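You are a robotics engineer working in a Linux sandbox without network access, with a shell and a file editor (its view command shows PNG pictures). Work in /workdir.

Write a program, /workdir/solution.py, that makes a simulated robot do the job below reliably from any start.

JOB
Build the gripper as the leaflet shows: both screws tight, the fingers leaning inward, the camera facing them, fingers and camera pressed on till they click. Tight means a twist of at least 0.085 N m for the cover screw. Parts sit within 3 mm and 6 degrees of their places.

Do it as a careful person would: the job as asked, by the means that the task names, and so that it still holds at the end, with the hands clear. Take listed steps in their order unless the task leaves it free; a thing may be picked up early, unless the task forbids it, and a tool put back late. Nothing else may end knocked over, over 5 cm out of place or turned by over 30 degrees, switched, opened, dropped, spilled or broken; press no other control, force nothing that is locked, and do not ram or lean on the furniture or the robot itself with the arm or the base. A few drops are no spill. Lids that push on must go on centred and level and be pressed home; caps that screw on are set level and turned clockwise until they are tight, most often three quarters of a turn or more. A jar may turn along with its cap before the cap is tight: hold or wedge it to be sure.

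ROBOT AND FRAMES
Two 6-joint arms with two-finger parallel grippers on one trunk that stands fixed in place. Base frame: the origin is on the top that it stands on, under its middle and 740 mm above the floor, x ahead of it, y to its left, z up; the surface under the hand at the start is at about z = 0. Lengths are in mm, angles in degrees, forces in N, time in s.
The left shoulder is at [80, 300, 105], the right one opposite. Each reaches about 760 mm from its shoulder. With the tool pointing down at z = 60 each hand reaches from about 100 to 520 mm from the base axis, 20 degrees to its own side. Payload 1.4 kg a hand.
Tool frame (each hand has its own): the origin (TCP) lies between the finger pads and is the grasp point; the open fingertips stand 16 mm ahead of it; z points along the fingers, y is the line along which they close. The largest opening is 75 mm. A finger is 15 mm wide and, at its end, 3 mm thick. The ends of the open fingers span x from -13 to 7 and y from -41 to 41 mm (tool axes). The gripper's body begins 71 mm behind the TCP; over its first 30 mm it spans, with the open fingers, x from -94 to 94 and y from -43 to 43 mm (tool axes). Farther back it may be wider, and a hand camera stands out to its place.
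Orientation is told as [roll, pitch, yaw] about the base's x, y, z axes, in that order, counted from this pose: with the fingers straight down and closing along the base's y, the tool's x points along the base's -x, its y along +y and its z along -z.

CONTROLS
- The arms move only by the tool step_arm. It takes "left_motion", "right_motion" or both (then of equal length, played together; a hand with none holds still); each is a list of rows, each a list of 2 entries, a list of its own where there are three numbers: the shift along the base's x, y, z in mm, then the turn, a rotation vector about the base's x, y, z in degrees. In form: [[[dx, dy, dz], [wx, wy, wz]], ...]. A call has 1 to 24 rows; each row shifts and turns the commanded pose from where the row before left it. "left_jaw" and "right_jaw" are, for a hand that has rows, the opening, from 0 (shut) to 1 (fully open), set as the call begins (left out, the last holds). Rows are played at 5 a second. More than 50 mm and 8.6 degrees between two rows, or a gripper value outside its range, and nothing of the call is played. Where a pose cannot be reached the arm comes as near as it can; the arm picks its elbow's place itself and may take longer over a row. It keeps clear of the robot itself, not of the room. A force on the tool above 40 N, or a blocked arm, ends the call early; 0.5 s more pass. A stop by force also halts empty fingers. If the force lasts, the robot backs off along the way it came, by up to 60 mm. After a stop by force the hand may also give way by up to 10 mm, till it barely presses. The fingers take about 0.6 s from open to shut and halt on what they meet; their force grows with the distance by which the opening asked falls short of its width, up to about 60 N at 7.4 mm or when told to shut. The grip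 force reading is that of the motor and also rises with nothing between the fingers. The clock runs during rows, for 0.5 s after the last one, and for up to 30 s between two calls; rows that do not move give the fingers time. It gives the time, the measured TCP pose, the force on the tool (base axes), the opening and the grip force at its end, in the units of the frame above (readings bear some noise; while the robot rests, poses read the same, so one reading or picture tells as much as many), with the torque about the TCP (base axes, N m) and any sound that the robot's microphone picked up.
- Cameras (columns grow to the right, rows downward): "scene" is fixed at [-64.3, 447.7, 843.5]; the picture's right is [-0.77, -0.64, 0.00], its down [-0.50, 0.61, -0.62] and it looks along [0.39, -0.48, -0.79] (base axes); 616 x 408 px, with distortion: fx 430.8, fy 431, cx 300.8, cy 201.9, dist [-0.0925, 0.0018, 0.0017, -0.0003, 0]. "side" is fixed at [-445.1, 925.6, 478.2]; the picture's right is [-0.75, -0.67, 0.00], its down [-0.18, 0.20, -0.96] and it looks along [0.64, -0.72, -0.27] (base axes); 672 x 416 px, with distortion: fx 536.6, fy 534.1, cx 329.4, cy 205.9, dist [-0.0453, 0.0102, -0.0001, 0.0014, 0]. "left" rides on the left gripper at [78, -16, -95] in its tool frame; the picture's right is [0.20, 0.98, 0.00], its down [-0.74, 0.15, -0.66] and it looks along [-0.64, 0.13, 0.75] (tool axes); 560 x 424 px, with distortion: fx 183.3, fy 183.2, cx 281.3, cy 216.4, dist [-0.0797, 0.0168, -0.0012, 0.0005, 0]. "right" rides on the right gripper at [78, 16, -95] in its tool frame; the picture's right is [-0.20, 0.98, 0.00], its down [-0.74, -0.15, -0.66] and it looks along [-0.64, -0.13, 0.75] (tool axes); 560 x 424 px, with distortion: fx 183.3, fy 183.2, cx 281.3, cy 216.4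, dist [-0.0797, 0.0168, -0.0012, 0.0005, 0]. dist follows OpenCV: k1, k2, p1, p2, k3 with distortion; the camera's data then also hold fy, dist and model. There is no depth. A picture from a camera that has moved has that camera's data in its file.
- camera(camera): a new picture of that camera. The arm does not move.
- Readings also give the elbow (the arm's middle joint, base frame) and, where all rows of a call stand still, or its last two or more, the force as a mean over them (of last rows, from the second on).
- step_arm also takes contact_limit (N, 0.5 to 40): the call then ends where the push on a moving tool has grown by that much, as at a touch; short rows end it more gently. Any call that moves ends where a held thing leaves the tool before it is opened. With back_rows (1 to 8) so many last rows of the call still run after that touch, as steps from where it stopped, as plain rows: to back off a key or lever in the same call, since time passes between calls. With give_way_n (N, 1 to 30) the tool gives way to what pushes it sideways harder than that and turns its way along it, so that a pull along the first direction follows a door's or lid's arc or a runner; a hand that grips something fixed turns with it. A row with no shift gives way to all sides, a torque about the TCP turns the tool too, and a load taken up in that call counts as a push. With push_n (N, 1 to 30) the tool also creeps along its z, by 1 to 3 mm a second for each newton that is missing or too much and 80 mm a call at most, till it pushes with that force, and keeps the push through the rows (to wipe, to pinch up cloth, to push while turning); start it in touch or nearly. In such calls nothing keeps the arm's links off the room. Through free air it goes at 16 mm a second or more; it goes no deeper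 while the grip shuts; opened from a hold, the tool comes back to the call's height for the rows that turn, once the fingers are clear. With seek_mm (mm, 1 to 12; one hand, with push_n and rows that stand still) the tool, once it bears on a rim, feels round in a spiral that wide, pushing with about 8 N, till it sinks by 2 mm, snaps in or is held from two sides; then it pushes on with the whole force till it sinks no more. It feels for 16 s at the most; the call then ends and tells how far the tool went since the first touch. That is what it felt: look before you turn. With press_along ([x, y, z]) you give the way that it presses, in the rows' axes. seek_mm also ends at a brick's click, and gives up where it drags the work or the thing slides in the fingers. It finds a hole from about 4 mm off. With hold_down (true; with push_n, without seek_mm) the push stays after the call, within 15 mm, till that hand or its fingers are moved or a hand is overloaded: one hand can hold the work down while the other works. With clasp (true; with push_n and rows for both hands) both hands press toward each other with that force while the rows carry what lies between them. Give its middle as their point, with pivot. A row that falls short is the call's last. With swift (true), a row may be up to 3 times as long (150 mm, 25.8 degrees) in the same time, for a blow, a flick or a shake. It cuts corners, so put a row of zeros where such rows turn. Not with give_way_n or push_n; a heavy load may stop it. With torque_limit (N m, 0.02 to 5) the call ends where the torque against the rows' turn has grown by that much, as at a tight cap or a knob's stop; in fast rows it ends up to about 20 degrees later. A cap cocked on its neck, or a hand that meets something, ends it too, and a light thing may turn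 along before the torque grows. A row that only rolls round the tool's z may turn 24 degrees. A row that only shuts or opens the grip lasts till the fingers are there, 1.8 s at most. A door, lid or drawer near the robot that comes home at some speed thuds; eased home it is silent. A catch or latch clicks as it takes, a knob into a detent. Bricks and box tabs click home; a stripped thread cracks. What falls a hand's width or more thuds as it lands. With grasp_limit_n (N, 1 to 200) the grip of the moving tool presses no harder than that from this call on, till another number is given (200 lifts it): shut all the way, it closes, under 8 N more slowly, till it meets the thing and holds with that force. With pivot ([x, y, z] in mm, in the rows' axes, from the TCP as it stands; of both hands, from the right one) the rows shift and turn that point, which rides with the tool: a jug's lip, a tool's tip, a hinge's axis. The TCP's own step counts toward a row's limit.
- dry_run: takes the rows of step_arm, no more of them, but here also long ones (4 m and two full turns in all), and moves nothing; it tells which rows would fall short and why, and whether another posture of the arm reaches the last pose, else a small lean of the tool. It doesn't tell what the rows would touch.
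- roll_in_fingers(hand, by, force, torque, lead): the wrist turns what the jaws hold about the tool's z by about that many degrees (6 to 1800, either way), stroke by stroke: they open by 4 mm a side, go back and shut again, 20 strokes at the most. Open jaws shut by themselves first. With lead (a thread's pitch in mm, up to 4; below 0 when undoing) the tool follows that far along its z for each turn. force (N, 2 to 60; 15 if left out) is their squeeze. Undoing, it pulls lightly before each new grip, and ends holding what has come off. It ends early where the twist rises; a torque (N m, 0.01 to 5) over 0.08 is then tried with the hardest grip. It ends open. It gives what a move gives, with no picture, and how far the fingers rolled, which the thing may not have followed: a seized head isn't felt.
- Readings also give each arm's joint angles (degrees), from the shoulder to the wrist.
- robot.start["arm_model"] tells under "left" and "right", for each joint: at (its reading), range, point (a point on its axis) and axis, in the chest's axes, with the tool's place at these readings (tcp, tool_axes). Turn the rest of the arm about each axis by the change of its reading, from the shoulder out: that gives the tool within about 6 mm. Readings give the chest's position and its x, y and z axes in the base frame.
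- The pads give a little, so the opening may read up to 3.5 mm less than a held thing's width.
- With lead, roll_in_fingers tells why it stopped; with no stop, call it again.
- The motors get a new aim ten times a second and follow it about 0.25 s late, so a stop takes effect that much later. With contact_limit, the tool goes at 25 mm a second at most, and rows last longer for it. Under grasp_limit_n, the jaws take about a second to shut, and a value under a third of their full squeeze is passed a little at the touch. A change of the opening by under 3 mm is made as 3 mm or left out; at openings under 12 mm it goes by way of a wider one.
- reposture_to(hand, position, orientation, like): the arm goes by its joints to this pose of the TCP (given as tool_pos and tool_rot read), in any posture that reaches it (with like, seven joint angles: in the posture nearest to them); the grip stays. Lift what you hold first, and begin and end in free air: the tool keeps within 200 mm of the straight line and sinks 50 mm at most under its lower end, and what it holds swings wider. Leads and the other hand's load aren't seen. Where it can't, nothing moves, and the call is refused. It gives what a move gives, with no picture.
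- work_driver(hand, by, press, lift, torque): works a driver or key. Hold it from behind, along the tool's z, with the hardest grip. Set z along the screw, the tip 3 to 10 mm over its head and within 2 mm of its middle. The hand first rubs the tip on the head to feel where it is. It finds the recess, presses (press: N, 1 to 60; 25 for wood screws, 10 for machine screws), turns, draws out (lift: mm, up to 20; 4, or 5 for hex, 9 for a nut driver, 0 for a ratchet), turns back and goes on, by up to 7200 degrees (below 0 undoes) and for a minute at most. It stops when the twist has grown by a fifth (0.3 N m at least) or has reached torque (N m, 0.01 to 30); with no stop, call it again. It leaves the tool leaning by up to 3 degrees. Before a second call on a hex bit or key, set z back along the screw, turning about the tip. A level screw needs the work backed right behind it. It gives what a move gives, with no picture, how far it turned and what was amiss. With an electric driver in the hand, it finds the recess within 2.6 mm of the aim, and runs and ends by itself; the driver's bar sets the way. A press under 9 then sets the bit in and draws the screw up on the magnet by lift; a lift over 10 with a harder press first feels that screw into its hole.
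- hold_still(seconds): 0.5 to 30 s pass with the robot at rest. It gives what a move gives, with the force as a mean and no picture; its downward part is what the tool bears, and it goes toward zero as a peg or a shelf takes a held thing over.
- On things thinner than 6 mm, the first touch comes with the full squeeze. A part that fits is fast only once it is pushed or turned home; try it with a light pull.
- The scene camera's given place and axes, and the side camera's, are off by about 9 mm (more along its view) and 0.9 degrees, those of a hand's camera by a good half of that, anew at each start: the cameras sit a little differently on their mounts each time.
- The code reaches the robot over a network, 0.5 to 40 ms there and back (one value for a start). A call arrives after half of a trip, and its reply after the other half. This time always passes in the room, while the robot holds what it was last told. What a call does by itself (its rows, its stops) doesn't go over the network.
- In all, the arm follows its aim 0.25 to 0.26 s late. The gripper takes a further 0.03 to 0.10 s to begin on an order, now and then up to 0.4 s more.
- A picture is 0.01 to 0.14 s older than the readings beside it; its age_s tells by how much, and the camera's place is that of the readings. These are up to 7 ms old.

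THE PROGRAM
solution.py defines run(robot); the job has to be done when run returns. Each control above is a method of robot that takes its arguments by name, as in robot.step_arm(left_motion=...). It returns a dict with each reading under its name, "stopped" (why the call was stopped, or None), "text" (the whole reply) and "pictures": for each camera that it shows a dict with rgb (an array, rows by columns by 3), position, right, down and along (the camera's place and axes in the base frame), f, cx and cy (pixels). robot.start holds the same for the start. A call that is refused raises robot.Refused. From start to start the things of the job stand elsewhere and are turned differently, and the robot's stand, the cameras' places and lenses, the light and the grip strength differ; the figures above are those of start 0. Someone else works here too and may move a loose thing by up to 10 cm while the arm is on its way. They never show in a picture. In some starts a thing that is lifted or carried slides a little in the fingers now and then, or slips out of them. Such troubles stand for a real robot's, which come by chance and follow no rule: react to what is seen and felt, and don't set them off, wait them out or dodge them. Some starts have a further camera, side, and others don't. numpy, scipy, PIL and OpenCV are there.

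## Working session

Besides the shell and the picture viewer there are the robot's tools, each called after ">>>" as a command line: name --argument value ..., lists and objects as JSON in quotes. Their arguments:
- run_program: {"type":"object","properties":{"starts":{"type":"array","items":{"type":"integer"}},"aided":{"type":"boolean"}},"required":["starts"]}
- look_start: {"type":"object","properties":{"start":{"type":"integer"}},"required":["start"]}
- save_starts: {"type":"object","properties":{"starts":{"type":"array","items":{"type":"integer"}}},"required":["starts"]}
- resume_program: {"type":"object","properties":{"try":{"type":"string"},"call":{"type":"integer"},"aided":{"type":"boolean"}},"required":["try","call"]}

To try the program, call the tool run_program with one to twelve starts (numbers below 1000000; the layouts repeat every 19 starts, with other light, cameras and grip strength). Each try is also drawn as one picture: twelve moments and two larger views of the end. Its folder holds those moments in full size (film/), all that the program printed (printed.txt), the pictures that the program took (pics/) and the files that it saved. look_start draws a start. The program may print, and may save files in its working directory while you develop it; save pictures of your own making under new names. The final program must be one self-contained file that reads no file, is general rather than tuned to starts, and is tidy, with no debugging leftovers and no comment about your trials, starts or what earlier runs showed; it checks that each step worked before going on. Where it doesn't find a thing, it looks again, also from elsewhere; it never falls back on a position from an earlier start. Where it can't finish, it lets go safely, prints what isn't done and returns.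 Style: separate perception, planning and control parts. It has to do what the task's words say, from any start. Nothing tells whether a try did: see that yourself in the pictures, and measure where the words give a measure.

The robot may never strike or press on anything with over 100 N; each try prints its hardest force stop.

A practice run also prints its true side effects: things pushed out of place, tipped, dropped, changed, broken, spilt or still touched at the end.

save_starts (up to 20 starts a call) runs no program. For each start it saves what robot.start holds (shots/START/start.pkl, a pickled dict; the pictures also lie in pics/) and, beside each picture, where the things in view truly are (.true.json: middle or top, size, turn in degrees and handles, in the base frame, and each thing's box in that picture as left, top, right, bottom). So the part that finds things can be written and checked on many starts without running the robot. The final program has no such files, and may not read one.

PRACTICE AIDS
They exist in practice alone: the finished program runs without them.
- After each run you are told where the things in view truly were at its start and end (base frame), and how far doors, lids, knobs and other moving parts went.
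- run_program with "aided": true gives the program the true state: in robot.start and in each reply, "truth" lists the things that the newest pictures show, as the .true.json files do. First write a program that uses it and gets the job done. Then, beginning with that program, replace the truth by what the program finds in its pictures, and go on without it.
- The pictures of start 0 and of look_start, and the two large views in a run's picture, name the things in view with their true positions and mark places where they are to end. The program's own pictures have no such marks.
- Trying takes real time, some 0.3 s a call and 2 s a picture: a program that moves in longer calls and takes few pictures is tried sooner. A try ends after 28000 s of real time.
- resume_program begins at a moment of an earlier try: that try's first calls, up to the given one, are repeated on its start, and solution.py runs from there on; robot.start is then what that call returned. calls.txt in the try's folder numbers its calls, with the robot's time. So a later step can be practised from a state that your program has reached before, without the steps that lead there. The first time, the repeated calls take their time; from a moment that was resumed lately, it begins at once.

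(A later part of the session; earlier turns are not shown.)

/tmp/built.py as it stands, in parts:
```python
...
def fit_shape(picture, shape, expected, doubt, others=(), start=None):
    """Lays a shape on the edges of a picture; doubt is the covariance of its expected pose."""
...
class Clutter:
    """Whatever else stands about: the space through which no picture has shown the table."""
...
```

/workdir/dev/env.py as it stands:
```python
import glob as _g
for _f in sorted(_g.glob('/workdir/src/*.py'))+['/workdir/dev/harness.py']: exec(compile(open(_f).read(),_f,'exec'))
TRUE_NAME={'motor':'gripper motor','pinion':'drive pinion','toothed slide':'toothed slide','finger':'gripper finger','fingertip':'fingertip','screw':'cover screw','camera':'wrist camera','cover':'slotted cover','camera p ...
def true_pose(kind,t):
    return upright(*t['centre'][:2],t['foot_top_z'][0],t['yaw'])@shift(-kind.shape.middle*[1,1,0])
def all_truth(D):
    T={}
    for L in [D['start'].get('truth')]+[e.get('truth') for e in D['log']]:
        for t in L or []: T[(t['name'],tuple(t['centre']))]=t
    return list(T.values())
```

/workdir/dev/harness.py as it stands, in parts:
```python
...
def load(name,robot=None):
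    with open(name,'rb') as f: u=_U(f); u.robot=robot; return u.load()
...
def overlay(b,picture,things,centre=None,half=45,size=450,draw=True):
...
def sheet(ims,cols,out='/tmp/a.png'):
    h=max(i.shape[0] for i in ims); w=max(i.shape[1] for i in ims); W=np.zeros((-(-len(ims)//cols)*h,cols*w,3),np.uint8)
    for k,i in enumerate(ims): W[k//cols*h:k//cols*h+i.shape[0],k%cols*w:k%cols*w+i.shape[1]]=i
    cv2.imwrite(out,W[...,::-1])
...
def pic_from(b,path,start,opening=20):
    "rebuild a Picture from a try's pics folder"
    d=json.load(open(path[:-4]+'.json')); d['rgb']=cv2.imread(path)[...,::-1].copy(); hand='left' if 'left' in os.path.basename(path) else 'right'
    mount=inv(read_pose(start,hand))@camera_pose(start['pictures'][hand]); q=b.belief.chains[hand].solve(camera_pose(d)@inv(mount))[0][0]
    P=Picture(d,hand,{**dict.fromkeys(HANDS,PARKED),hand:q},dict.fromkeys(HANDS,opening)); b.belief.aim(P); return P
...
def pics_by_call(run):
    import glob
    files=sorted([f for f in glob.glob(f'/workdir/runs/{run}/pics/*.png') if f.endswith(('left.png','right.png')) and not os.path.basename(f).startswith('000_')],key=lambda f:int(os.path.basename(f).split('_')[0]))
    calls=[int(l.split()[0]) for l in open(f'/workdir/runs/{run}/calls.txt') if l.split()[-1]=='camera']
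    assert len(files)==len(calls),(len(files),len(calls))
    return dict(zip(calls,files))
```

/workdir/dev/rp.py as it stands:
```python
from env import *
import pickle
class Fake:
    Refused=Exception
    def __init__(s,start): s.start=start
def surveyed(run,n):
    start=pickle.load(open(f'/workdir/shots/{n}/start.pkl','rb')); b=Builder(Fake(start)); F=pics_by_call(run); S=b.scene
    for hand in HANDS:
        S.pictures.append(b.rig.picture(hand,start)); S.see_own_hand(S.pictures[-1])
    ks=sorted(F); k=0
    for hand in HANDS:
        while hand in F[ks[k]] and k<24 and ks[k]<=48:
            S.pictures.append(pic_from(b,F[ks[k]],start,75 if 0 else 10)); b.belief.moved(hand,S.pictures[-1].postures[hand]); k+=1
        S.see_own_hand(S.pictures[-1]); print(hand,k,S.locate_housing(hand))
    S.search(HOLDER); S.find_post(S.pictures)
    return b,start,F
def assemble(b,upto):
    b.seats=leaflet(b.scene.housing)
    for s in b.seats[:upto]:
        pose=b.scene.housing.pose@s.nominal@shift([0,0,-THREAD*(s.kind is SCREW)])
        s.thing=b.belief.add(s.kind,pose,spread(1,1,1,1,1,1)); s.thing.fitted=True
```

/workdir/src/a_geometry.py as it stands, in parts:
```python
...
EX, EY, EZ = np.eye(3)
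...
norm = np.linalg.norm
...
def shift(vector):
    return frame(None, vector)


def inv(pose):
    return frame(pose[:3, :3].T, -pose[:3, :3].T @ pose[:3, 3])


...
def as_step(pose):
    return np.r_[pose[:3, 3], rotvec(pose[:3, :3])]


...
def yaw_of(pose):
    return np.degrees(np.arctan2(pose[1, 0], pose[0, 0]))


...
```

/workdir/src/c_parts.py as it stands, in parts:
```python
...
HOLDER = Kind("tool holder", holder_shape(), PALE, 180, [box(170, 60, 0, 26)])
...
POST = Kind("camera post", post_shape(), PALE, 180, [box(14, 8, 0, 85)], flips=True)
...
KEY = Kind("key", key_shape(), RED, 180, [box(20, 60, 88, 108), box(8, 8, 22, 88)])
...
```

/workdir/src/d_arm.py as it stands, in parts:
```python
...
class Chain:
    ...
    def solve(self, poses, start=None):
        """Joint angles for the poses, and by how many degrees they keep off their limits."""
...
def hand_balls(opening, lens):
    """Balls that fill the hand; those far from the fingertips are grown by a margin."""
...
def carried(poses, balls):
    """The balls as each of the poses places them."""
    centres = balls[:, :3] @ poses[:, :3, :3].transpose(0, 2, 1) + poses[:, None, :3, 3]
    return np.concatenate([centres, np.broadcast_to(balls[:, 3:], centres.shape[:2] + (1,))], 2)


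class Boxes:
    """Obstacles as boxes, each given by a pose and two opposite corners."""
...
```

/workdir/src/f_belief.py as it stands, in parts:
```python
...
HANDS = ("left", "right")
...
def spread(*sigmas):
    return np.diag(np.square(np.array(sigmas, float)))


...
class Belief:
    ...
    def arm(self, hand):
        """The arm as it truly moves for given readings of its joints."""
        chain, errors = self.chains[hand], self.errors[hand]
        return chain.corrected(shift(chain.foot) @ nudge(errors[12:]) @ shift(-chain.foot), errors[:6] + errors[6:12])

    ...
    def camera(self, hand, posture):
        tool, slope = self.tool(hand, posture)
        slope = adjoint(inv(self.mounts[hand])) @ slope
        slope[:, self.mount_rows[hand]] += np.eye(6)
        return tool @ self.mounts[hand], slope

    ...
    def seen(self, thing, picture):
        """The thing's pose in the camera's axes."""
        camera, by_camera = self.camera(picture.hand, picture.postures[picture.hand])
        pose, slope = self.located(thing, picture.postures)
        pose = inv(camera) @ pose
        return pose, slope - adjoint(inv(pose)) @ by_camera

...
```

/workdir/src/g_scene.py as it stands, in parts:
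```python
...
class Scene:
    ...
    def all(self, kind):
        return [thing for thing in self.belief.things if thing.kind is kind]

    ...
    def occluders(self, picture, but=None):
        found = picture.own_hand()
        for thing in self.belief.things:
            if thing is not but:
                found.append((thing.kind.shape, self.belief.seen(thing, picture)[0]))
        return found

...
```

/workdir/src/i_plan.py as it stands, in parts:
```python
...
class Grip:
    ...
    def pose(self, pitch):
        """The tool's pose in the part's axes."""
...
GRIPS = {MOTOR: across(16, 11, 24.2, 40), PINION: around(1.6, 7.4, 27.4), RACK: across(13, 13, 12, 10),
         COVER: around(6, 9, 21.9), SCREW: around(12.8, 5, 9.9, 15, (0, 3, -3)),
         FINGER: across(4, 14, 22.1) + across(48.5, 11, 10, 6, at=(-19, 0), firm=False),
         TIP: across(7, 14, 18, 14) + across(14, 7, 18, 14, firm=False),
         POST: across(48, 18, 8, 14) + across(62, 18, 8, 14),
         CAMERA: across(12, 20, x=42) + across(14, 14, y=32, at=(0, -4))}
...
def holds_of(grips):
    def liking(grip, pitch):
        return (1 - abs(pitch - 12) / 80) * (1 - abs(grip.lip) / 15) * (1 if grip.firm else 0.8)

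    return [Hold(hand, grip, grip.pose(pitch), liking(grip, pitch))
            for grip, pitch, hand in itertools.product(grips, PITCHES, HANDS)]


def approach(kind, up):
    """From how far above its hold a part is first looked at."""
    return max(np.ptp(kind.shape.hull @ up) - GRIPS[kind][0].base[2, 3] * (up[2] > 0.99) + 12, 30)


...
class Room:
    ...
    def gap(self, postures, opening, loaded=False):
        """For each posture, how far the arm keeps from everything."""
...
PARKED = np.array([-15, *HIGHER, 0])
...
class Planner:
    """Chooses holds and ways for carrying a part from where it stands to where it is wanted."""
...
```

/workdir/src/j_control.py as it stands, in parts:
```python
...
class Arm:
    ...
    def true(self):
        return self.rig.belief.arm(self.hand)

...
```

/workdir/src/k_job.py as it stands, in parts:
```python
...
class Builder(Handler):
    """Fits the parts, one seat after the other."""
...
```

View /tmp/a.png

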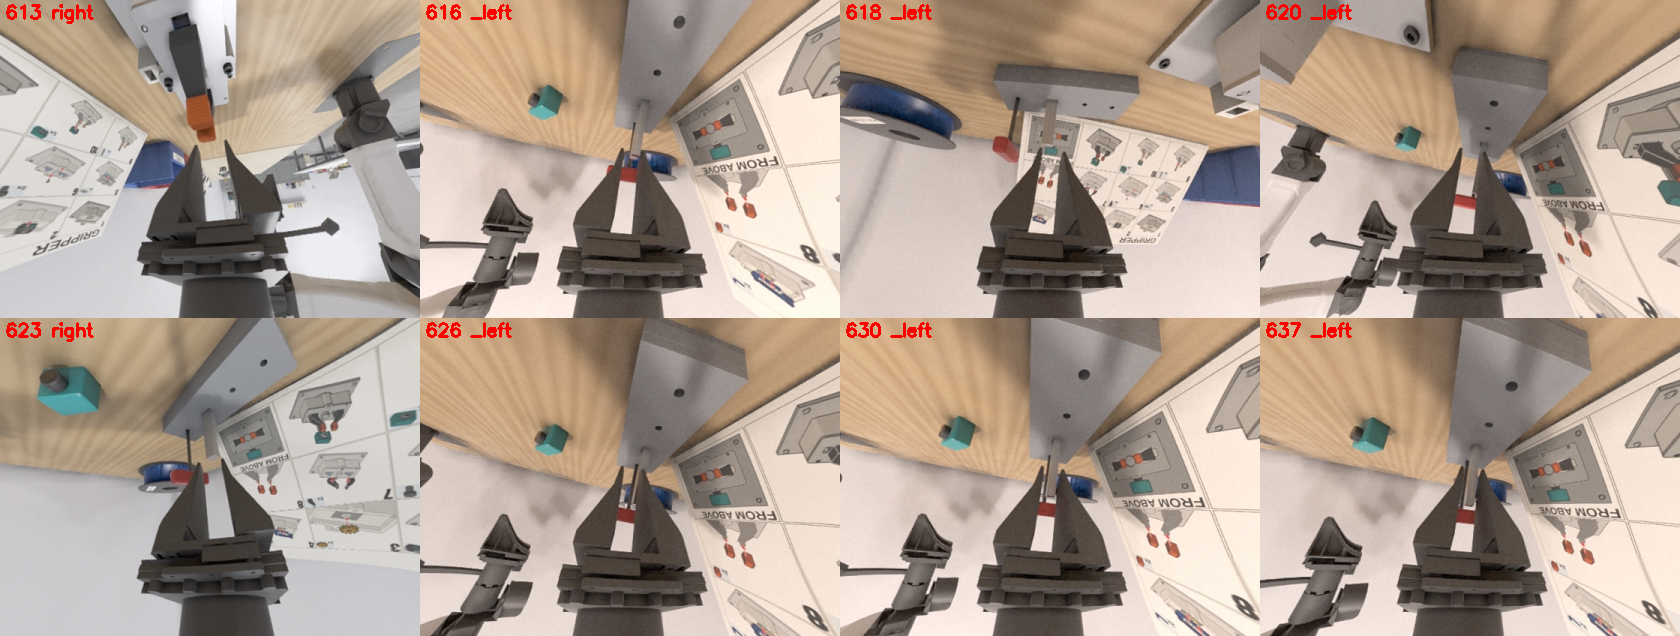

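```bash
cd /workdir; cat dev/t57.py; grep -n "def tool_axes" -A6 src/a_geometry.py; cat > dev/t59.py <<'E'
from rp import *
start=pickle.load(open('/workdir/shots/202/start.pkl','rb')); b=Builder(Fake(start)); F=pics_by_call('045_start202')
b.scene,b.seats=load('/tmp/s202.pkl'); b.belief=b.rig.belief=b.scene.belief; S=b.scene; B=b.belief; t=S.all(POST)[0]; H=S.housing
K=S.all(KEY)[0]; Ho=S.all(HOLDER)[0]
log('holder',Ho.pose[:3,3],yaw_of(Ho.pose),'key',K.pose[:3,3],yaw_of(K.pose),'post',t.pose[:3,3])
kb=Boxes([(K.pose,*c) for c in KEY.boxes])
for k in (616,618,620,626,630,637):
    P=pic_from(b,F[k],start,22); T=B.arm('left').pose(P.postures['left'])
    balls=carried(T[None],hand_balls(17,B.mounts['left'][:3,3]))
    R=inv(K.pose)@T
    log(k,'tool in key',R[:3,3],'z',R[:3,2],'x',R[:3,0],'gap',kb.gap(balls).min(), P.postures['left'])
E
python dev/t59.py; grep -h '"name"' -A0 shots/202/pics/000_scene.true.json | head -3; python - <<'E'
import json
d=json.load(open('/workdir/shots/202/pics/000_scene.true.json'))
T=d if isinstance(d,list) else d.get('things',d)
for t in T: print({k:v for k,v in t.items() if k!='box'})
E
```

```text
from rp import *
start=pickle.load(open('/workdir/shots/202/start.pkl','rb')); b=Builder(Fake(start)); F=pics_by_call('045_start202')
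b.scene,b.seats=load('/tmp/s202.pkl'); b.belief=b.rig.belief=b.scene.belief; S=b.scene; B=b.belief; H=S.housing; T=S.all(HOLDER)[0]
log(T.pose[:3,3],yaw_of(T.pose))
for k in F:
    if not 48<k<830: continue
    P=pic_from(b,F[k],start,20)
    e,sl=B.seen(T,P)
    if not P.shows(apply(e,HOLDER.shape.middle)) or norm(e[:3,3])>330: continue
    into=spread(6,6,2,1,1,2)
    fs=[fit_shape(P,HOLDER.shape,e,into+sl@B.cov@sl.T,S.occluders(P,T),e@shift([x,0,0])) for x in (0,10)]
    f=max(filter(None,fs),key=lambda f:f.quality,default=None)
    if f and f.quality>1.1 and f.bare>.5: log(k,F[k][-9:-4],f.quality,as_step(inv(e)@f.pose))
holder [511.30 -34.49 -0.00] 99.52 key [521.57 -95.38 3.98] -80.48 post [514.03 -48.42 4.28]
616 tool in key [-48.58 1.40 109.74] z [0.62 0.01 -0.78] x [-0.78 0.00 -0.62] gap 24.41 [33.69 51.81 34.74 58.62 63.40 -37.43]
618 tool in key [-55.73 -35.47 118.48] z [0.10 0.60 -0.80] x [-0.14 -0.78 -0.60] gap 32.36 [46.47 42.08 49.27 55.16 116.14 42.11]
620 tool in key [-79.20 8.16 89.36] z [0.59 -0.12 -0.80] x [-0.79 0.12 -0.61] gap 49.36 [29.84 55.99 30.30 68.06 57.81 -51.50]
626 tool in key [-47.06 6.83 123.73] z [0.64 0.02 -0.77] x [-0.77 0.03 -0.64] gap 24.54 [33.34 53.83 28.15 61.69 62.97 -38.46]
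630 tool in key [-50.39 1.06 76.35] z [0.62 -0.01 -0.79] x [-0.79 0.01 -0.62] gap 20.82 [33.52 49.55 46.36 50.56 62.83 -38.64]
637 tool in key [-50.33 1.11 67.26] z [0.61 0.02 -0.79] x [-0.79 -0.04 -0.61] gap 18.87 [33.90 47.75 51.78 45.61 64.76 -34.93]
{"time_s": 0.0, "things": [{"name": "gripper motor", "centre": [378.0, -10.0, 19.0], "size": [40.0, 24.0, 38.0], "yaw": 89.0, "tilt": 0, "foot_top_z": [0.0, 38.0], "box": [296, 220, 318, 243]}, {"name": "drive pinion", "centre": [364.0, 330.0, 5.0], "size": [28.0, 28.0, 9.0], "yaw": -142.0, "tilt": 0, "foot_top_z": [0.0, 9.0], "box": [179, 159, 192, 171]}, {"name": "toothed slide", "centre": [395.0, 425.0, 14.0], "size": [62.0, 32.0, 28.0], "yaw": -76.0, "tilt": 0, "foot_top_z": [0.0, 28.0], "box": [151, 131, 181, 149]}, {"name": "toothed slide", "centre": [489.0, 354.0, 14.0], "size": [62.0, 32.0, 28.0], "yaw": 177.0, "tilt": 0, "foot_top_z": [0.0, 28.0], "box": [199, 124, 210, 140]}, {"name": "slotted cover", "centre": [280.0, 207.0, 8.0], "size": [124.0, 80.0, 16.0], "yaw": 33.0, "tilt": 0, "foot_top_z": [0.0, 16.0], "box": [181, 192, 218, 241]}, {"name": "fingertip", "centre": [260.0, -165.0, 12.0], "size": [14.0, 18.0, 23.0], "yaw": -112.0, "tilt": 0, "foot_top_z": [0.0, 23.0], "box": [332, 310, 345, 323]}, {"name": "fingertip", "centre": [500.0, -178.0, 12.0], "size": [14.0, 18.0, 23.0], "yaw": -168.0, "tilt": 0, "foot_top_z": [0.0, 23.0], "box": [399, 226, 410, 239]}, {"name": "camera post", "centre": [514.0, -49.0, 47.0], "size": [14.0, 8.0, 85.0], "yaw": -80.0, "tilt": 0, "foot_top_z": [4.0, 89.0], "box": [354, 176, 365, 198]}, {"name": "cover screw", "centre": [235.0, -22.0, 9.0], "size": [10.0, 10.0, 18.0], "yaw": -128.0, "tilt": 0, "foot_top_z": [0.0, 18.0], "box": [268, 283, 274, 290]}, {"name": "cover screw",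 "centre": [253.0, -67.0, 9.0], "size": [10.0, 10.0, 18.0], "yaw": -9.0, "tilt": 0, "foot_top_z": [0.0, 18.0], "box": [292, 288, 297, 295]}, {"name": "gripper finger", "centre": [432.0, 233.0, 30.0], "size": [34.0, 22.0, 60.0], "yaw": -44.0, "tilt": 0, "foot_top_z": [0.0, 60.0], "box": [226, 149, 244, 170]}, {"name": "gripper finger", "centre": [407.0, -240.0, 30.0], "size": [34.0, 22.0, 60.0], "yaw": 180.0, "tilt": 0, "foot_top_z": [0.0, 60.0]}, {"name": "wrist camera", "centre": [390.0, -126.0, 17.0], "size": [42.0, 32.0, 34.0], "yaw": -130.0, "tilt": 0, "foot_top_z": [0.0, 34.0], "box": [349, 241, 368, 269]}, {"name": "t-handle hex key", "centre": [522.0, -95.0, 57.0], "size": [16.0, 56.0, 106.0], "yaw": -80.0, "tilt": 0, "foot_top_z": [4.0, 110.0], "box": [374, 169, 391, 204]}, {"name": "filament spool", "centre": [665.0, -350.0, 31.0], "size": [200.0, 190.0, 61.0], "yaw": -71.0, "tilt": 0, "foot_top_z": [0.0, 61.0], "box": [464, 180, 563, 263]}, {"name": "tool holder", "centre": [512.0, -34.0, 13.0], "size": [170.0, 60.0, 26.0], "yaw": -80.0, "tilt": 0, "foot_top_z": [0.0, 26.0], "box": [310, 169, 392, 224]}]}
{'name': 'gripper motor', 'centre': [378.0, -10.0, 19.0], 'size': [40.0, 24.0, 38.0], 'yaw': 89.0, 'tilt': 0, 'foot_top_z': [0.0, 38.0]}
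{'name': 'drive pinion', 'centre': [364.0, 330.0, 5.0], 'size': [28.0, 28.0, 9.0], 'yaw': -142.0, 'tilt': 0, 'foot_top_z': [0.0, 9.0]}
{'name': 'toothed slide', 'centre': [395.0, 425.0, 14.0], 'size': [62.0, 32.0, 28.0], 'yaw': -76.0, 'tilt': 0, 'foot_top_z': [0.0, 28.0]}
{'name': 'toothed slide', 'centre': [489.0, 354.0, 14.0], 'size': [62.0, 32.0, 28.0], 'yaw': 177.0, 'tilt': 0, 'foot_top_z': [0.0, 28.0]}
{'name': 'slotted cover', 'centre': [280.0, 207.0, 8.0], 'size': [124.0, 80.0, 16.0], 'yaw': 33.0, 'tilt': 0, 'foot_top_z': [0.0, 16.0]}
{'name': 'fingertip', 'centre': [260.0, -165.0, 12.0], 'size': [14.0, 18.0, 23.0], 'yaw': -112.0, 'tilt': 0, 'foot_top_z': [0.0, 23.0]}
{'name': 'fingertip', 'centre': [500.0, -178.0, 12.0], 'size': [14.0, 18.0, 23.0], 'yaw': -168.0, 'tilt': 0, 'foot_top_z': [0.0, 23.0]}
{'name': 'camera post', 'centre': [514.0, -49.0, 47.0], 'size': [14.0, 8.0, 85.0], 'yaw': -80.0, 'tilt': 0, 'foot_top_z': [4.0, 89.0]}
{'name': 'cover screw', 'centre': [235.0, -22.0, 9.0], 'size': [10.0, 10.0, 18.0], 'yaw': -128.0, 'tilt': 0, 'foot_top_z': [0.0, 18.0]}
{'name': 'cover screw', 'centre': [253.0, -67.0, 9.0], 'size': [10.0, 10.0, 18.0], 'yaw': -9.0, 'tilt': 0, 'foot_top_z': [0.0, 18.0]}
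{'name': 'gripper finger', 'centre': [432.0, 233.0, 30.0], 'size': [34.0, 22.0, 60.0], 'yaw': -44.0, 'tilt': 0, 'foot_top_z': [0.0, 60.0]}
{'name': 'gripper finger', 'centre': [407.0, -240.0, 30.0], 'size': [34.0, 22.0, 60.0], 'yaw': 180.0, 'tilt': 0, 'foot_top_z': [0.0, 60.0]}
{'name': 'wrist camera', 'centre': [390.0, -126.0, 17.0], 'size': [42.0, 32.0, 34.0], 'yaw': -130.0, 'tilt': 0, 'foot_top_z': [0.0, 34.0]}
{'name': 't-handle hex key', 'centre': [522.0, -95.0, 57.0], 'size': [16.0, 56.0, 106.0], 'yaw': -80.0, 'tilt': 0, 'foot_top_z': [4.0, 110.0]}
{'name': 'filament spool', 'centre': [665.0, -350.0, 31.0], 'size': [200.0, 190.0, 61.0], 'yaw': -71.0, 'tilt': 0, 'foot_top_z': [0.0, 61.0]}
{'name': 'tool holder', 'centre': [512.0, -34.0, 13.0], 'size': [170.0, 60.0, 26.0], 'yaw': -80.0, 'tilt': 0, 'foot_top_z': [0.0, 26.0]}
```

```bash
cd /workdir; python dev/t57.py 2>&1 | tail -32; cat dev/t58.py
```

```text
618 _left 1.41 [-0.17 -2.33 2.47 -0.67 -0.01 0.33]
623 right 1.42 [-0.38 -1.01 2.11 -0.60 0.02 -0.08]
630 _left 1.44 [-12.30 -3.16 3.11 -0.23 0.62 -0.22]
637 _left 1.28 [6.33 -3.77 2.27 -0.41 0.51 -0.06]
641 _left 1.43 [-11.57 -3.43 3.02 -0.23 0.60 -0.12]
650 _left 1.37 [-12.19 -1.03 1.22 -0.71 0.64 0.20]
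658 _left 1.36 [-11.16 -0.36 0.71 -0.58 0.41 0.29]
666 _left 1.38 [-11.03 -0.62 0.15 -0.59 0.34 0.36]
674 _left 1.38 [-9.54 -1.32 -0.86 -0.57 0.19 0.52]
682 _left 1.35 [-8.22 -2.78 -0.80 -0.40 0.23 0.75]
690 _left 1.32 [-9.43 -0.07 -2.11 -0.20 -0.11 0.17]
698 _left 1.39 [-7.72 -0.99 -2.03 -0.36 -0.13 0.27]
706 _left 1.38 [-7.21 -2.04 -2.63 -0.48 -0.21 0.57]
714 _left 1.33 [-7.52 -2.47 -2.21 -0.24 0.03 0.52]
722 _left 1.35 [-5.74 -1.59 -3.90 -0.31 -0.26 0.66]
730 _left 1.34 [-6.62 -1.04 -3.25 -0.18 -0.16 0.65]
738 _left 1.34 [-6.91 -0.76 -3.93 0.01 -0.13 0.34]
746 _left 1.31 [-5.95 0.11 -4.81 0.30 -0.32 0.29]
754 _left 1.32 [-5.94 0.23 -4.78 0.12 -0.31 0.50]
762 _left 1.35 [-5.77 -0.39 -5.23 0.04 -0.32 0.48]
770 _left 1.32 [-4.74 0.17 -4.82 0.02 -0.43 0.54]
778 _left 1.35 [-5.87 -1.05 -4.60 -0.19 -0.33 0.71]
786 _left 1.36 [-5.47 -0.99 -5.31 -0.14 -0.27 0.65]
798 _left 1.39 [-8.64 1.35 1.53 0.22 0.45 -0.03]
804 _left 1.36 [-9.64 -1.06 1.94 -0.24 0.27 -0.23]
806 _left 1.11 [-5.15 0.67 5.49 -0.74 -0.57 0.53]
809 _left 1.39 [-9.59 -3.73 1.35 -0.57 0.21 -0.10]
811 _left 1.41 [-9.09 -1.80 0.05 0.09 -0.13 -0.07]
818 right 1.39 [-7.94 -2.73 1.07 -0.24 -0.33 -0.22]
820 right 1.37 [-7.23 -2.78 1.09 -0.35 -0.22 -0.30]
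825 right 1.39 [-7.88 -3.18 1.14 -0.41 -0.45 -0.08]
829 right 1.38 [-8.30 -2.60 1.47 -0.31 -0.38 -0.22]
from rp import *
start=pickle.load(open('/workdir/shots/202/start.pkl','rb')); b=Builder(Fake(start)); F=pics_by_call('045_start202')
for k in (613,616,618,620,623,626,630,637,641):
    d=json.load(open(F[k][:-4]+'.json')); hand='left' if 'left' in F[k] else 'right'
    mount=inv(read_pose(start,hand))@camera_pose(start['pictures'][hand]); T=camera_pose(d)@inv(mount); q,room=b.belief.chains[hand].solve(T)
    log(k,hand,T[:3,3],T[:3,2],q[0],room,as_step(inv(T)@b.belief.chains[hand].pose(q[0])))
```

View /workdir/runs/045_start202/film/06_1028s.png

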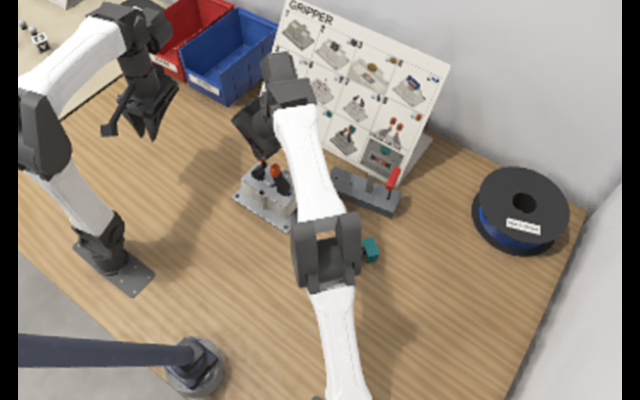

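```bash
cd /workdir; cat > dev/t60.py <<'E'
from rp import *
start=pickle.load(open('/workdir/shots/202/start.pkl','rb')); b=Builder(Fake(start)); F=pics_by_call('045_start202')
b.scene,b.seats=load('/tmp/s202.pkl'); b.belief=b.rig.belief=b.scene.belief; S=b.scene; B=b.belief; t=S.all(POST)[0]; H=S.housing
K=S.all(KEY)[0]; Ho=S.all(HOLDER)[0]
ims=[]
for k,op in ((616,17),(626,17),(630,17)):
    P=pic_from(b,F[k],start,op)
    ims.append(overlay(b,P,[t,Ho,K],half=110,size=560))
    e,sl=B.seen(Ho,P)
    fs=[fit_shape(P,HOLDER.shape,e,spread(6,6,6,2,2,2)+sl@B.cov@sl.T,S.occluders(P,Ho),e@shift([x,0,z])) for x in (-20,-10,0,10) for z in (-15,0,15)]
    for f in sorted(filter(None,fs),key=lambda f:-f.quality)[:3]: log(k,f.quality,as_step(inv(e)@f.pose))
sheet(ims,3)
E
python dev/t60.py; python dev/t58.py
```

```text
616 1.44 [-10.62 -9.80 14.55 -1.43 1.72 -0.05]
616 1.44 [-10.62 -9.79 14.55 -1.41 1.71 -0.04]
616 1.44 [-10.33 -9.79 14.58 -1.41 1.79 -0.06]
626 1.01 [-23.01 -27.45 20.28 -3.74 1.39 -0.15]
626 0.97 [-27.39 -28.43 5.31 -3.82 0.22 -0.22]
626 0.97 [-25.59 -27.51 19.24 -3.72 1.30 -0.16]
630 1.44 [-12.30 -3.16 3.11 -0.22 0.63 -0.22]
630 1.44 [-12.30 -3.16 3.11 -0.23 0.62 -0.22]
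630 1.44 [-12.30 -3.16 3.11 -0.22 0.62 -0.22]
613 right [377.52 134.60 163.94] [0.01 0.61 -0.79] [49.64 47.36 32.57 69.14 67.36 -36.74] [12.57] [0.00 0.00 0.00 0.00 -0.00 -0.00]
616 left [509.53 -60.48 130.53] [0.18 -0.66 -0.73] [33.69 51.81 34.74 58.62 63.40 -37.43] [14.74] [0.00 -0.00 -0.00 -0.00 -0.00 0.00]
618 left [470.36 -64.15 140.37] [0.66 -0.06 -0.75] [46.47 42.08 49.27 55.16 116.14 42.11] [29.27] [0.00 0.00 -0.00 0.00 -0.00 -0.00]
620 left [512.56 -28.16 106.66] [0.05 -0.64 -0.76] [29.84 55.99 30.30 68.06 57.81 -51.50] [10.30] [0.00 -0.00 0.00 -0.00 -0.00 0.00]
623 right [487.16 -26.09 123.69] [0.55 -0.30 -0.78] [40.16 47.51 40.59 75.61 125.96 62.58] [12.39] [0.01 -0.01 0.00 -0.00 -0.00 0.00]
626 left [515.35 -60.86 145.21] [0.19 -0.67 -0.72] [33.34 53.83 28.15 61.69 62.97 -38.46] [8.15] [0.01 -0.01 -0.00 -0.00 -0.00 0.00]
630 left [508.25 -58.75 96.45] [0.16 -0.65 -0.74] [33.52 49.55 46.36 50.56 62.83 -38.64] [26.36] [0.00 -0.00 -0.00 -0.00 -0.00 0.00]
637 left [507.88 -58.93 87.78] [0.19 -0.64 -0.74] [33.90 47.75 51.78 45.61 64.76 -34.93] [31.78] [0.00 -0.00 -0.00 -0.00 -0.00 0.00]
641 left [507.96 -58.19 118.71] [0.20 -0.65 -0.74] [33.84 48.53 43.49 52.65 64.76 -34.98] [23.49] [0.00 -0.00 -0.00 -0.00 -0.00 0.00]
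```

View /tmp/a.png

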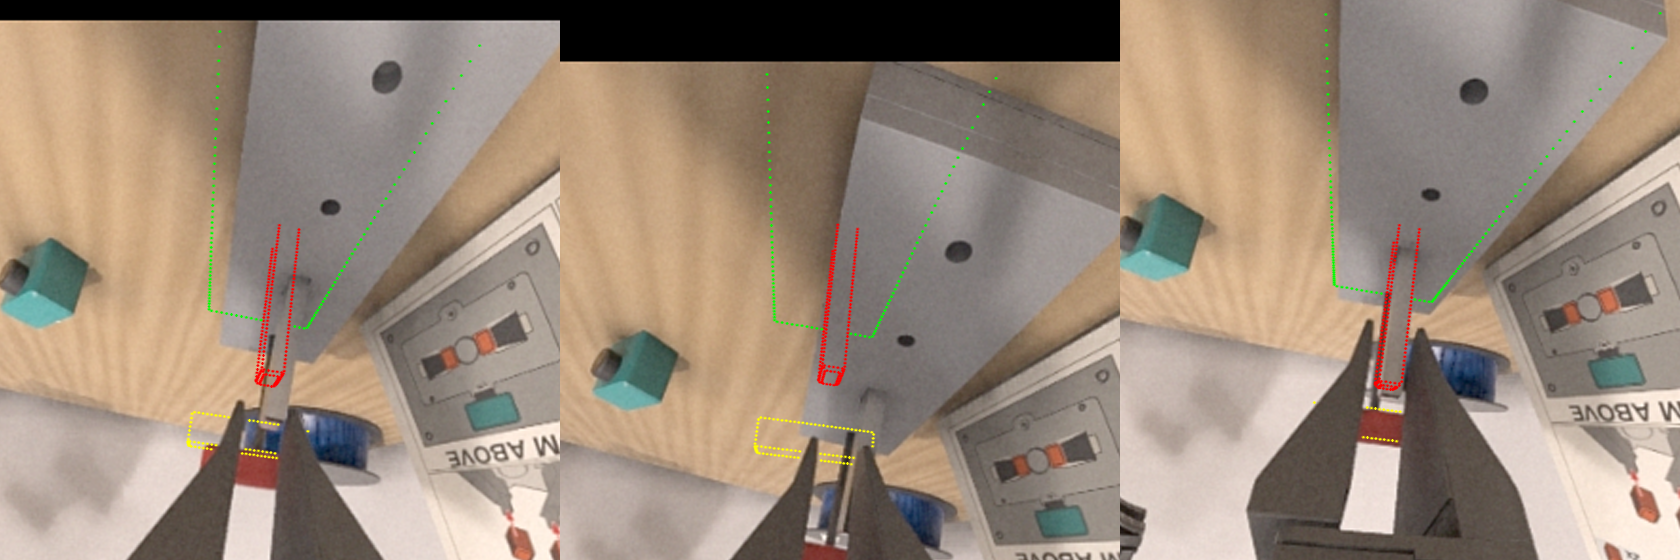

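```bash
cd /workdir; cat > solution.py <<'E'
import cv2, numpy as np
def run(robot):
    def show(r,tag):
        print(tag,{k:v for k,v in r.items() if k.startswith(('left_','time','stopped','heard')) and k!='left_elbow'})
    def pic(c,n):
        r=robot.camera(camera=c); p=r['pictures'][c]; cv2.imwrite(n+'.png',p['rgb'][...,::-1]); print(c,p.get('age_s'),p['position']); return r
    show(robot.start,'start'); print(robot.start['text'][:1500])
    pic('left','a_left'); r=pic('scene','a_scene')
    print([ (t['name'],t['centre'],t['tilt']) for t in r.get('truth',[]) if t['name'] in('tool holder','camera post','t-handle hex key')])
    show(robot.hold_still(seconds=0.5),'0.5')
    pic('left','b_left')
    show(robot.hold_still(seconds=1.5),'2')
    pic('left','c_left'); pic('right','c_right'); r=pic('scene','c_scene')
    print([ (t['name'],t['centre'],t['tilt']) for t in r.get('truth',[]) if t['name'] in('tool holder','camera post','t-handle hex key')])
E
```

```text
(no output)
```

>>> resume_program --try "045_start202" --call 625 --aided true

```text
start 202: the program ran to its end; ended at 1110 s after 8 calls; force stops 0; side effects: grip post is still touched; picture: runs/047_start202/film.png
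truly, at the start (base frame, mm): gripper motor middle [378.0, -10.0, 19.0], turned 89.0 degrees; drive pinion middle [364.0, 330.0, 5.0], turned -142.0 degrees; toothed slide middle [395.0, 425.0, 14.0], turned -76.0 degrees; toothed slide middle [489.0, 354.0, 14.0], turned 177.0 degrees; slotted cover middle [280.0, 207.0, 8.0], turned 33.0 degrees; fingertip middle [260.0, -165.0, 12.0], turned -112.0 degrees; fingertip middle [500.0, -178.0, 12.0], turned -168.0 degrees; camera post middle [514.0, -49.0, 47.0], turned -80.0 degrees; cover screw middle [235.0, -22.0, 9.0], turned -128.0 degrees; cover screw middle [253.0, -67.0, 9.0], turned -9.0 degrees; gripper finger middle [432.0, 233.0, 30.0], turned -44.0 degrees; gripper finger middle [407.0, -240.0, 30.0], turned 180.0 degrees; wrist camera middle [390.0, -126.0, 17.0], turned -130.0 degrees; t-handle hex key middle [522.0, -95.0, 57.0], turned -80.0 degrees; filament spool middle [665.0, -350.0, 31.0], turned -71.0 degrees; tool holder middle [512.0, -34.0, 13.0], turned -80.0 degrees
truly, at the end (base frame, mm): gripper motor middle [380.0, 120.0, 43.0], turned 89.0 degrees; drive pinion middle [380.0, 120.0, 57.0], turned 174.0 degrees; toothed slide middle [372.0, 109.0, 66.0], turned -89.0 degrees; toothed slide middle [388.0, 131.0, 66.0], turned 90.0 degrees; slotted cover middle [380.0, 120.0, 71.0], turned -90.0 degrees; fingertip middle [380.0, 105.0, 125.0], turned -89.0 degrees; fingertip middle [381.0, 135.0, 125.0], turned -90.0 degrees; camera post middle [515.0, -53.0, 47.0], turned -80.0 degrees; cover screw middle [412.0, 120.0, 64.0], turned 96.0 degrees; cover screw middle [348.0, 120.0, 64.0], turned -133.0 degrees; gripper finger middle [380.0, 93.0, 98.0], turned -90.0 degrees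; gripper finger middle [380.0, 147.0, 98.0], turned 90.0 degrees; wrist camera middle [390.0, -126.0, 17.0], turned -130.0 degrees; t-handle hex key middle [522.0, -98.0, 57.0], turned -80.0 degrees; tool holder middle [512.0, -37.0, 13.0], turned -81.0 degrees; leaflet middle [669.0, 120.0, 133.0], turned -90.0 degrees
start {'stopped': None, 'time_s': 1106.5, 'left_tool_pos': [515.6, -60.9, 145.1], 'left_tool_rot': [6.5, -43.7, -83.5], 'left_contact_force': [-4.1, 2.6, -2.4], 'left_moment': [-0.04, -0.05, 0.04], 'left_opening': 17.2, 'left_grip_force': 0.0, 'left_joint angles': [33.3, 54.5, 0.0, 26.8, 62.4, 62.9, -38.5]}
time_s: 1106.5
left_tool_pos: [515.6, -60.9, 145.1]
left_tool_rot: [6.5, -43.7, -83.5]
left_contact_force: [-4.1, 2.6, -2.4]
left_moment: [-0.04, -0.05, 0.04]
left_opening: 17.2
left_grip_force: 0.0
left_joint angles: [33.3, 54.5, 0.0, 26.8, 62.4, 62.9, -38.5]
left_elbow: [255.9, 170.9, 258.0]
right_tool_pos: [269.4, -356.3, 175.8]
right_tool_rot: [-0.3, -8.4, -14.9]
right_contact_force: [0.7, -0.1, 0.4]
right_moment: [-0.02, -0.02, -0.04]
right_opening: 20.3
right_grip_force: 0.1
right_joint angles: [-14.8, -8.9, 0.0, 100.3, 80.3, 90.3, 0.0]
right_elbow: [40.0, -295.1, 366.0]
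left joints allow a turn about the tool's z of: [80.0, 0.0]
chest position: [0.1, -0.1, 105.2]
chest axes: [[1.0, 0.0, 0.0], [0.0, 1.0, 0.0], [0.0, 0.0, 1.0]]
left 0.029 [475.2  55.6 158. ]
scene 0.088 [ -75.1 -294.2  890.8]
[('camera post', [515.0, -53.0, 47.0], 3), ('tool holder', [512.0, -37.0, 13.0], 0), ('t-handle hex key', [522.0, -98.0, 57.0], 0)]
0.5 {'stopped': None, 'time_s': 1107.5, 'left_tool_pos': [512.6, -59.4, 133.2], 'left_tool_rot': [4.3, -42.4, -82.0], 'left_contact_force': [-4.4, 2.6, -2.5], 'left_mean force': [-3.63, 2.57, -1.54], 'left_moment': [-0.01, -0.06, 0.04], 'left_opening': 17.2, 'left_grip_force': 0.0, 'left_joint angles': [33.4, 55.5, 0.0, 26.8, 63.5, 62.9, -38.5]}
left 0.022 [472.8  56.7 149.9]
2 {'stopped': None, 'time_s': 1109.6, 'left_tool_pos': [505.4, -55.0, 111.9], 'left_tool_rot': [0.8, -39.9, -79.7], 'left_contact_force': [-12.4, 7.9, -6.5], 'left_mean force': [-11.09, 6.98, -5.79], 'left_moment': [0.0, -0.02, 0.05], 'left_opening': 17.2, 'left_grip_force': 0.1, 'left_joint angles': [33.4, 55.5, 0.0, 30.5, 63.5, 62.9, -38.5]}
left 0.04 [466.8  60.6 134.7]
right 0.033 [ 186.4 -317.5  258.2]
scene 0.099 [ -75.1 -294.2  890.8]
[('camera post', [515.0, -53.0, 47.0], 3), ('t-handle hex key', [522.0, -98.0, 57.0], 0), ('tool holder', [512.0, -37.0, 13.0], 0)]
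```

```bash
cd /workdir; cp keep/v3.py solution.py; cd runs/047_start202; ls . pics; tail -12 calls.txt; python - <<'E'
import cv2,numpy as np
ims=[cv2.imread(n+'.png') for n in ('a_left','b_left','c_left','a_scene','c_scene','c_right')]
for k in (3,4):
    ims[k]=cv2.resize(ims[k][90:300,200:480],(560,424),interpolation=cv2.INTER_CUBIC)
cv2.imwrite('/tmp/a.png',np.vstack([np.hstack(ims[:3]),np.hstack(ims[3:])]))
E
```

```text
.:
a_left.png
a_scene.png
b_left.png
c_left.png
c_right.png
c_scene.png
calls.txt
film
film.png
pics
printed.txt
solution.py

pics:
680_left.json
680_left.png
681_scene.json
681_scene.png
683_left.json
683_left.png
685_left.json
685_left.png
686_right.json
686_right.png
687_scene.json
687_scene.png
622 1098.0 s step_arm
623 1098.0 s camera
624 1102.1 s step_arm
625 1106.5 s step_arm
626 1106.5 s camera
627 1106.5 s camera
628 1107.5 s hold_still
629 1107.5 s camera
630 1109.6 s hold_still
631 1109.6 s camera
632 1109.6 s camera
633 1109.6 s camera
```

View /tmp/a.png

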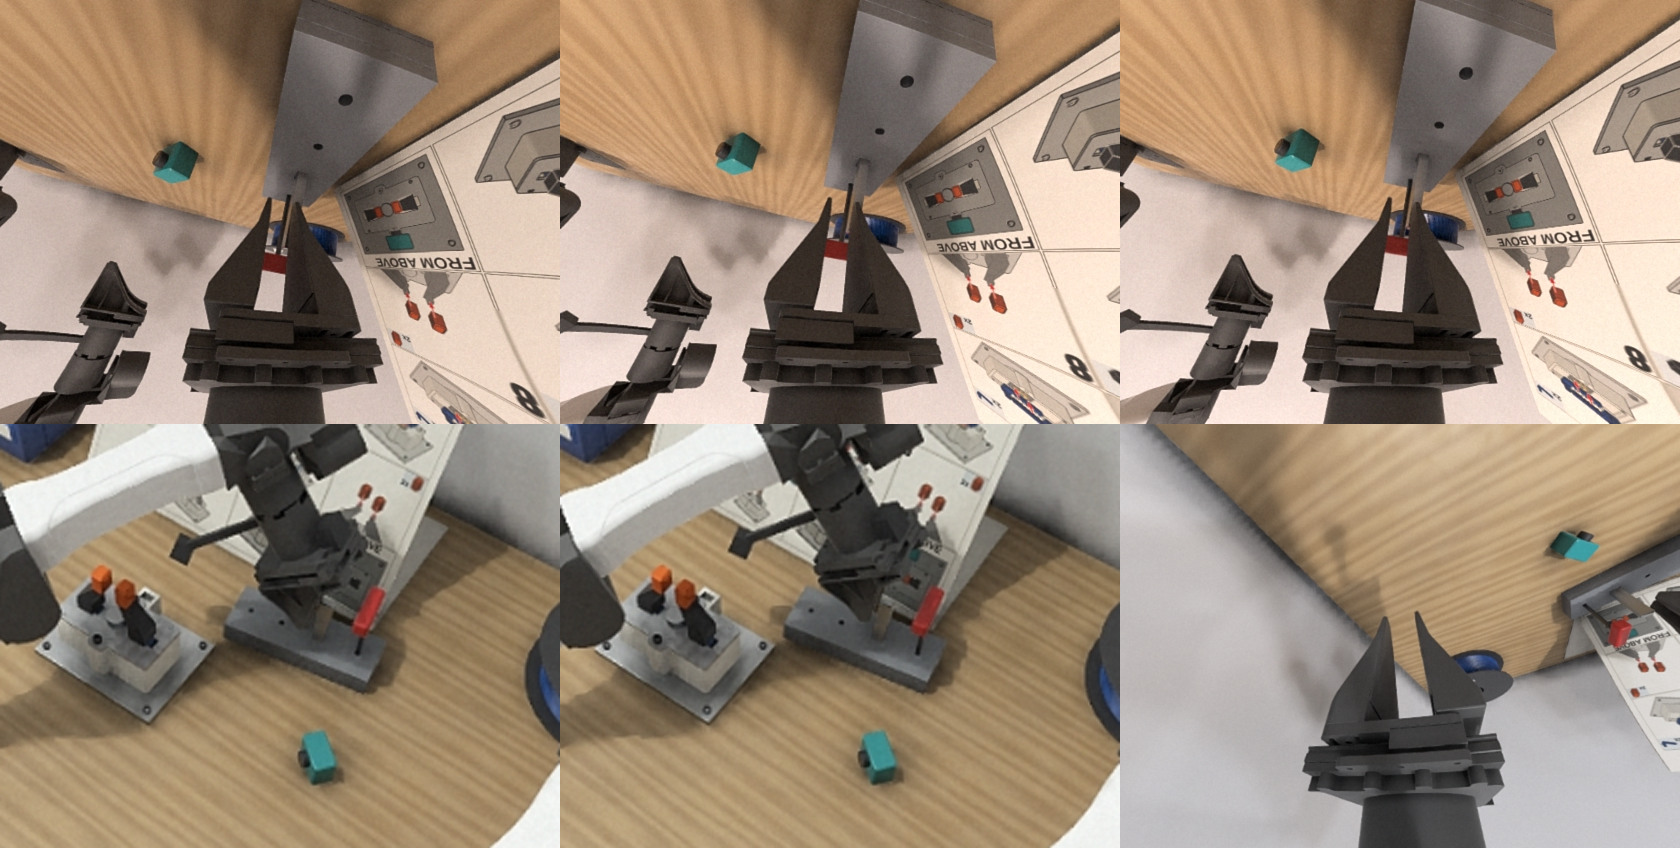

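```bash
cd /workdir; sed -n 1,88p src/d_arm.py; cat > dev/t61.py <<'E'
from rp import *
start=pickle.load(open('/workdir/shots/202/start.pkl','rb')); b=Builder(Fake(start)); F=pics_by_call('045_start202')
b.scene,b.seats=load('/tmp/s202.pkl'); b.belief=b.rig.belief=b.scene.belief; S=b.scene; B=b.belief; t=S.all(POST)[0]; H=S.housing
print([ (j['range']) for j in start['arm_model']['left']['joints']] if 'joints' in start['arm_model']['left'] else start['arm_model']['left'])
pl=Planner(S,dict.fromkeys(HANDS,PARKED)); pl.clutter=Clutter(S)
P=pic_from(b,F[637],start,17); T=B.arm('left').pose(P.postures['left'])
holds=[h for h in holds_of(GRIPS[POST]) if h.hand=='left']; hold=min(holds,key=lambda h:norm(as_step(inv(T)@t.pose@h.pose)))
log(hold.grip,as_step(inv(T)@t.pose@hold.pose),approach(POST,EZ))
goal=shift([0,0,approach(POST,EZ)])@t.pose@hold.pose
q,room=B.arm('left').solve(goal); log(q[0],room,B.chains['left'].pose(q[0])[:3,3])
path=pl.room('left').path(PARKED,q[0],20)
for p in path: log(p,B.chains['left'].pose(p)[:3,3])
E
python dev/t61.py
```

```text
# ----------------------------------------------------------------------------
# The arms: their kinematics and their bulk
# ----------------------------------------------------------------------------

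JOINTS = [0, 1, 3, 4, 5, 6]


def tool_axes(yaw, pitch=0.0, roll=0.0):
    """The tool's axes when it heads along yaw, its fingers swung forward by pitch."""
    return rot([0, 0, yaw]) @ rot([0, -pitch, 0]) @ rot([roll, 0, 0]) @ TOOL_DOWN


class Chain:
    """Forward and inverse kinematics of one arm, for many postures at once."""

    def __init__(self, model, chest):
        self.at = np.array(model["at"])[JOINTS]
        self.low, self.high = np.array(model["range"])[JOINTS].T
        self.low[2] = max(self.low[2], 20.0)
        self.point = apply(chest, np.array(model["point"])[JOINTS])
        self.axis = unit(np.array(model["axis"])[JOINTS]) @ chest[:3, :3].T
        self.tool = chest @ frame(orthonormal(np.array(model["tool_axes"]).T), model["tcp"])
        self.cross = np.array([skew(a) for a in self.axis])
        self.foot = self.point[0] * [1, 1, 0]

    def corrected(self, footing, error):
        """The same arm on another footing, its joints being off their readings by error."""
        twin = copy.copy(self)
        twin.at, twin.tool = self.at - error, footing @ self.tool
        twin.point, twin.axis = apply(footing, self.point), self.axis @ footing[:3, :3].T
        twin.cross = np.array([skew(a) for a in twin.axis])
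        return twin

    def links(self, q):
        """Tool poses, and the points and axes of the joints."""
        turn = np.radians(np.atleast_2d(q) - self.at)[..., None, None]
        moves = np.zeros(turn.shape[:2] + (4, 4))
        moves[..., :3, :3] = np.eye(3) + np.sin(turn) * self.cross + (1 - np.cos(turn)) * (self.cross @ self.cross)
        moves[..., :3, 3] = self.point - (moves[..., :3, :3] @ self.point[..., None])[..., 0]
        moves[..., 3, 3] = 1
        for k in range(1, 6):
            moves[:, k] = moves[:, k - 1] @ moves[:, k]
        points = (moves[..., :3, :3] @ self.point[..., None])[..., 0] + moves[..., :3, 3]
        return moves[:, 5] @ self.tool, points, (moves[..., :3, :3] @ self.axis[..., None])[..., 0]

    def pose(self, q):
        return self.links(q)[0][0]

    def rates(self, q, point):
        """For each joint, the shift of a point on the tool and the tool's turn, per degree."""
        _, (points,), (axes,) = self.links(q)
        return np.c_[np.radians(np.cross(axes, point - points)), axes]

    def guess(self, poses):
        reach = poses[:, :3, 3] - 130 * poses[:, :3, 2] - 44 * poses[:, :3, 0] - self.foot
        bearing = np.degrees(np.arctan2(reach[:, 1], reach[:, 0]))
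        heading = np.degrees(np.arctan2(-poses[:, 0, 1], poses[:, 1, 1]))
        q = np.tile([0.0, 15, 90, 55, 90, 0], (len(poses), 1))
        q[:, 0] = bearing * self.axis[0, 2]
        q[:, 5] = wrap(heading - bearing) * self.axis[5, 2]
        return q

    def solve(self, poses, start=None):
        """Joint angles for the poses, and by how many degrees they keep off their limits."""
        poses = np.asarray(poses).reshape(-1, 4, 4)
        q = self.guess(poses) if start is None else np.array(np.broadcast_to(start, (len(poses), 6)))
        todo = np.arange(len(poses))
        for _ in range(25):
            tool, points, axes = self.links(q[todo])
            turn = np.cross(tool[:, :3, :3], poses[todo, :3, :3], axis=1).sum(2) / 2
            error = np.c_[poses[todo, :3, 3] - tool[:, :3, 3], 200 * turn]
            far = np.abs(error).max(1) > 0.01
            todo = todo[far]
            if not len(todo):
                break
            rows = np.concatenate([np.cross(axes, tool[:, None, :3, 3] - points), 200 * axes], 2)[far]
            step = np.linalg.solve(rows @ rows.transpose(0, 2, 1) + 20 * np.eye(6), rows @ error[far, :, None])
            step = np.degrees(step[..., 0])
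            q[todo] += step * np.minimum(1, 25 / np.abs(step).max(1, keepdims=True))
            q[todo] = np.clip(q[todo], self.low - 8, self.high + 8)
        room = np.minimum(q - self.low, self.high - q).min(1)
        room[todo] = -99
        return q, room


def line_of_balls(a, b, radius, gap):
{'at': [0.4, 25.18, 0.0, 78.57, 76.88, 89.75, 0.4], 'range': [[-148.0, 173.0], [-88.0, 118.0], [0.0, 0.0], [2.0, 175.0], [-88.0, 88.0], [2.0, 178.0], [-118.0, 118.0]], 'point': [[60.0, 300.0, -40.9], [80.0, 299.8, 0.0], [80.0, 299.8, 0.0], [192.3, 299.1, 239.0], [444.5, 297.3, 239.0], [483.2, 297.0, 164.6], [443.4, 297.2, 129.7]], 'axis': [[0.0, 0.0, -1.0], [0.007, 1.0, 0.0], [0.0, 0.0, 0.0], [0.007, 1.0, 0.0], [0.007, 1.0, 0.0], [0.9999, -0.007, -0.0109], [0.0109, 0.0042, 0.9999]], 'slides': [False, False, False, False, False, False, False], 'tcp': [397.9, 296.6, -0.8], 'tool_axes': [[-0.9999, 0.0, 0.0109], [0.0, 1.0, -0.0042], [-0.0109, -0.0042, -0.9999]]}
G(0,w8,lip0) [2.68 -0.60 1.34 1.58 -0.32 2.22] 49.00
[33.47 53.50 30.35 62.31 63.13 -37.95] [10.35] [508.46 -57.71 134.05]
[-15.00 -7.70 98.20 81.50 90.00 0.00] [272.58 356.83 180.61]
[33.47 53.50 30.35 62.31 63.13 -37.95] [508.46 -57.71 134.05]
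[33.47 53.50 30.35 62.31 63.13 -37.95] [508.46 -57.71 134.05]
```

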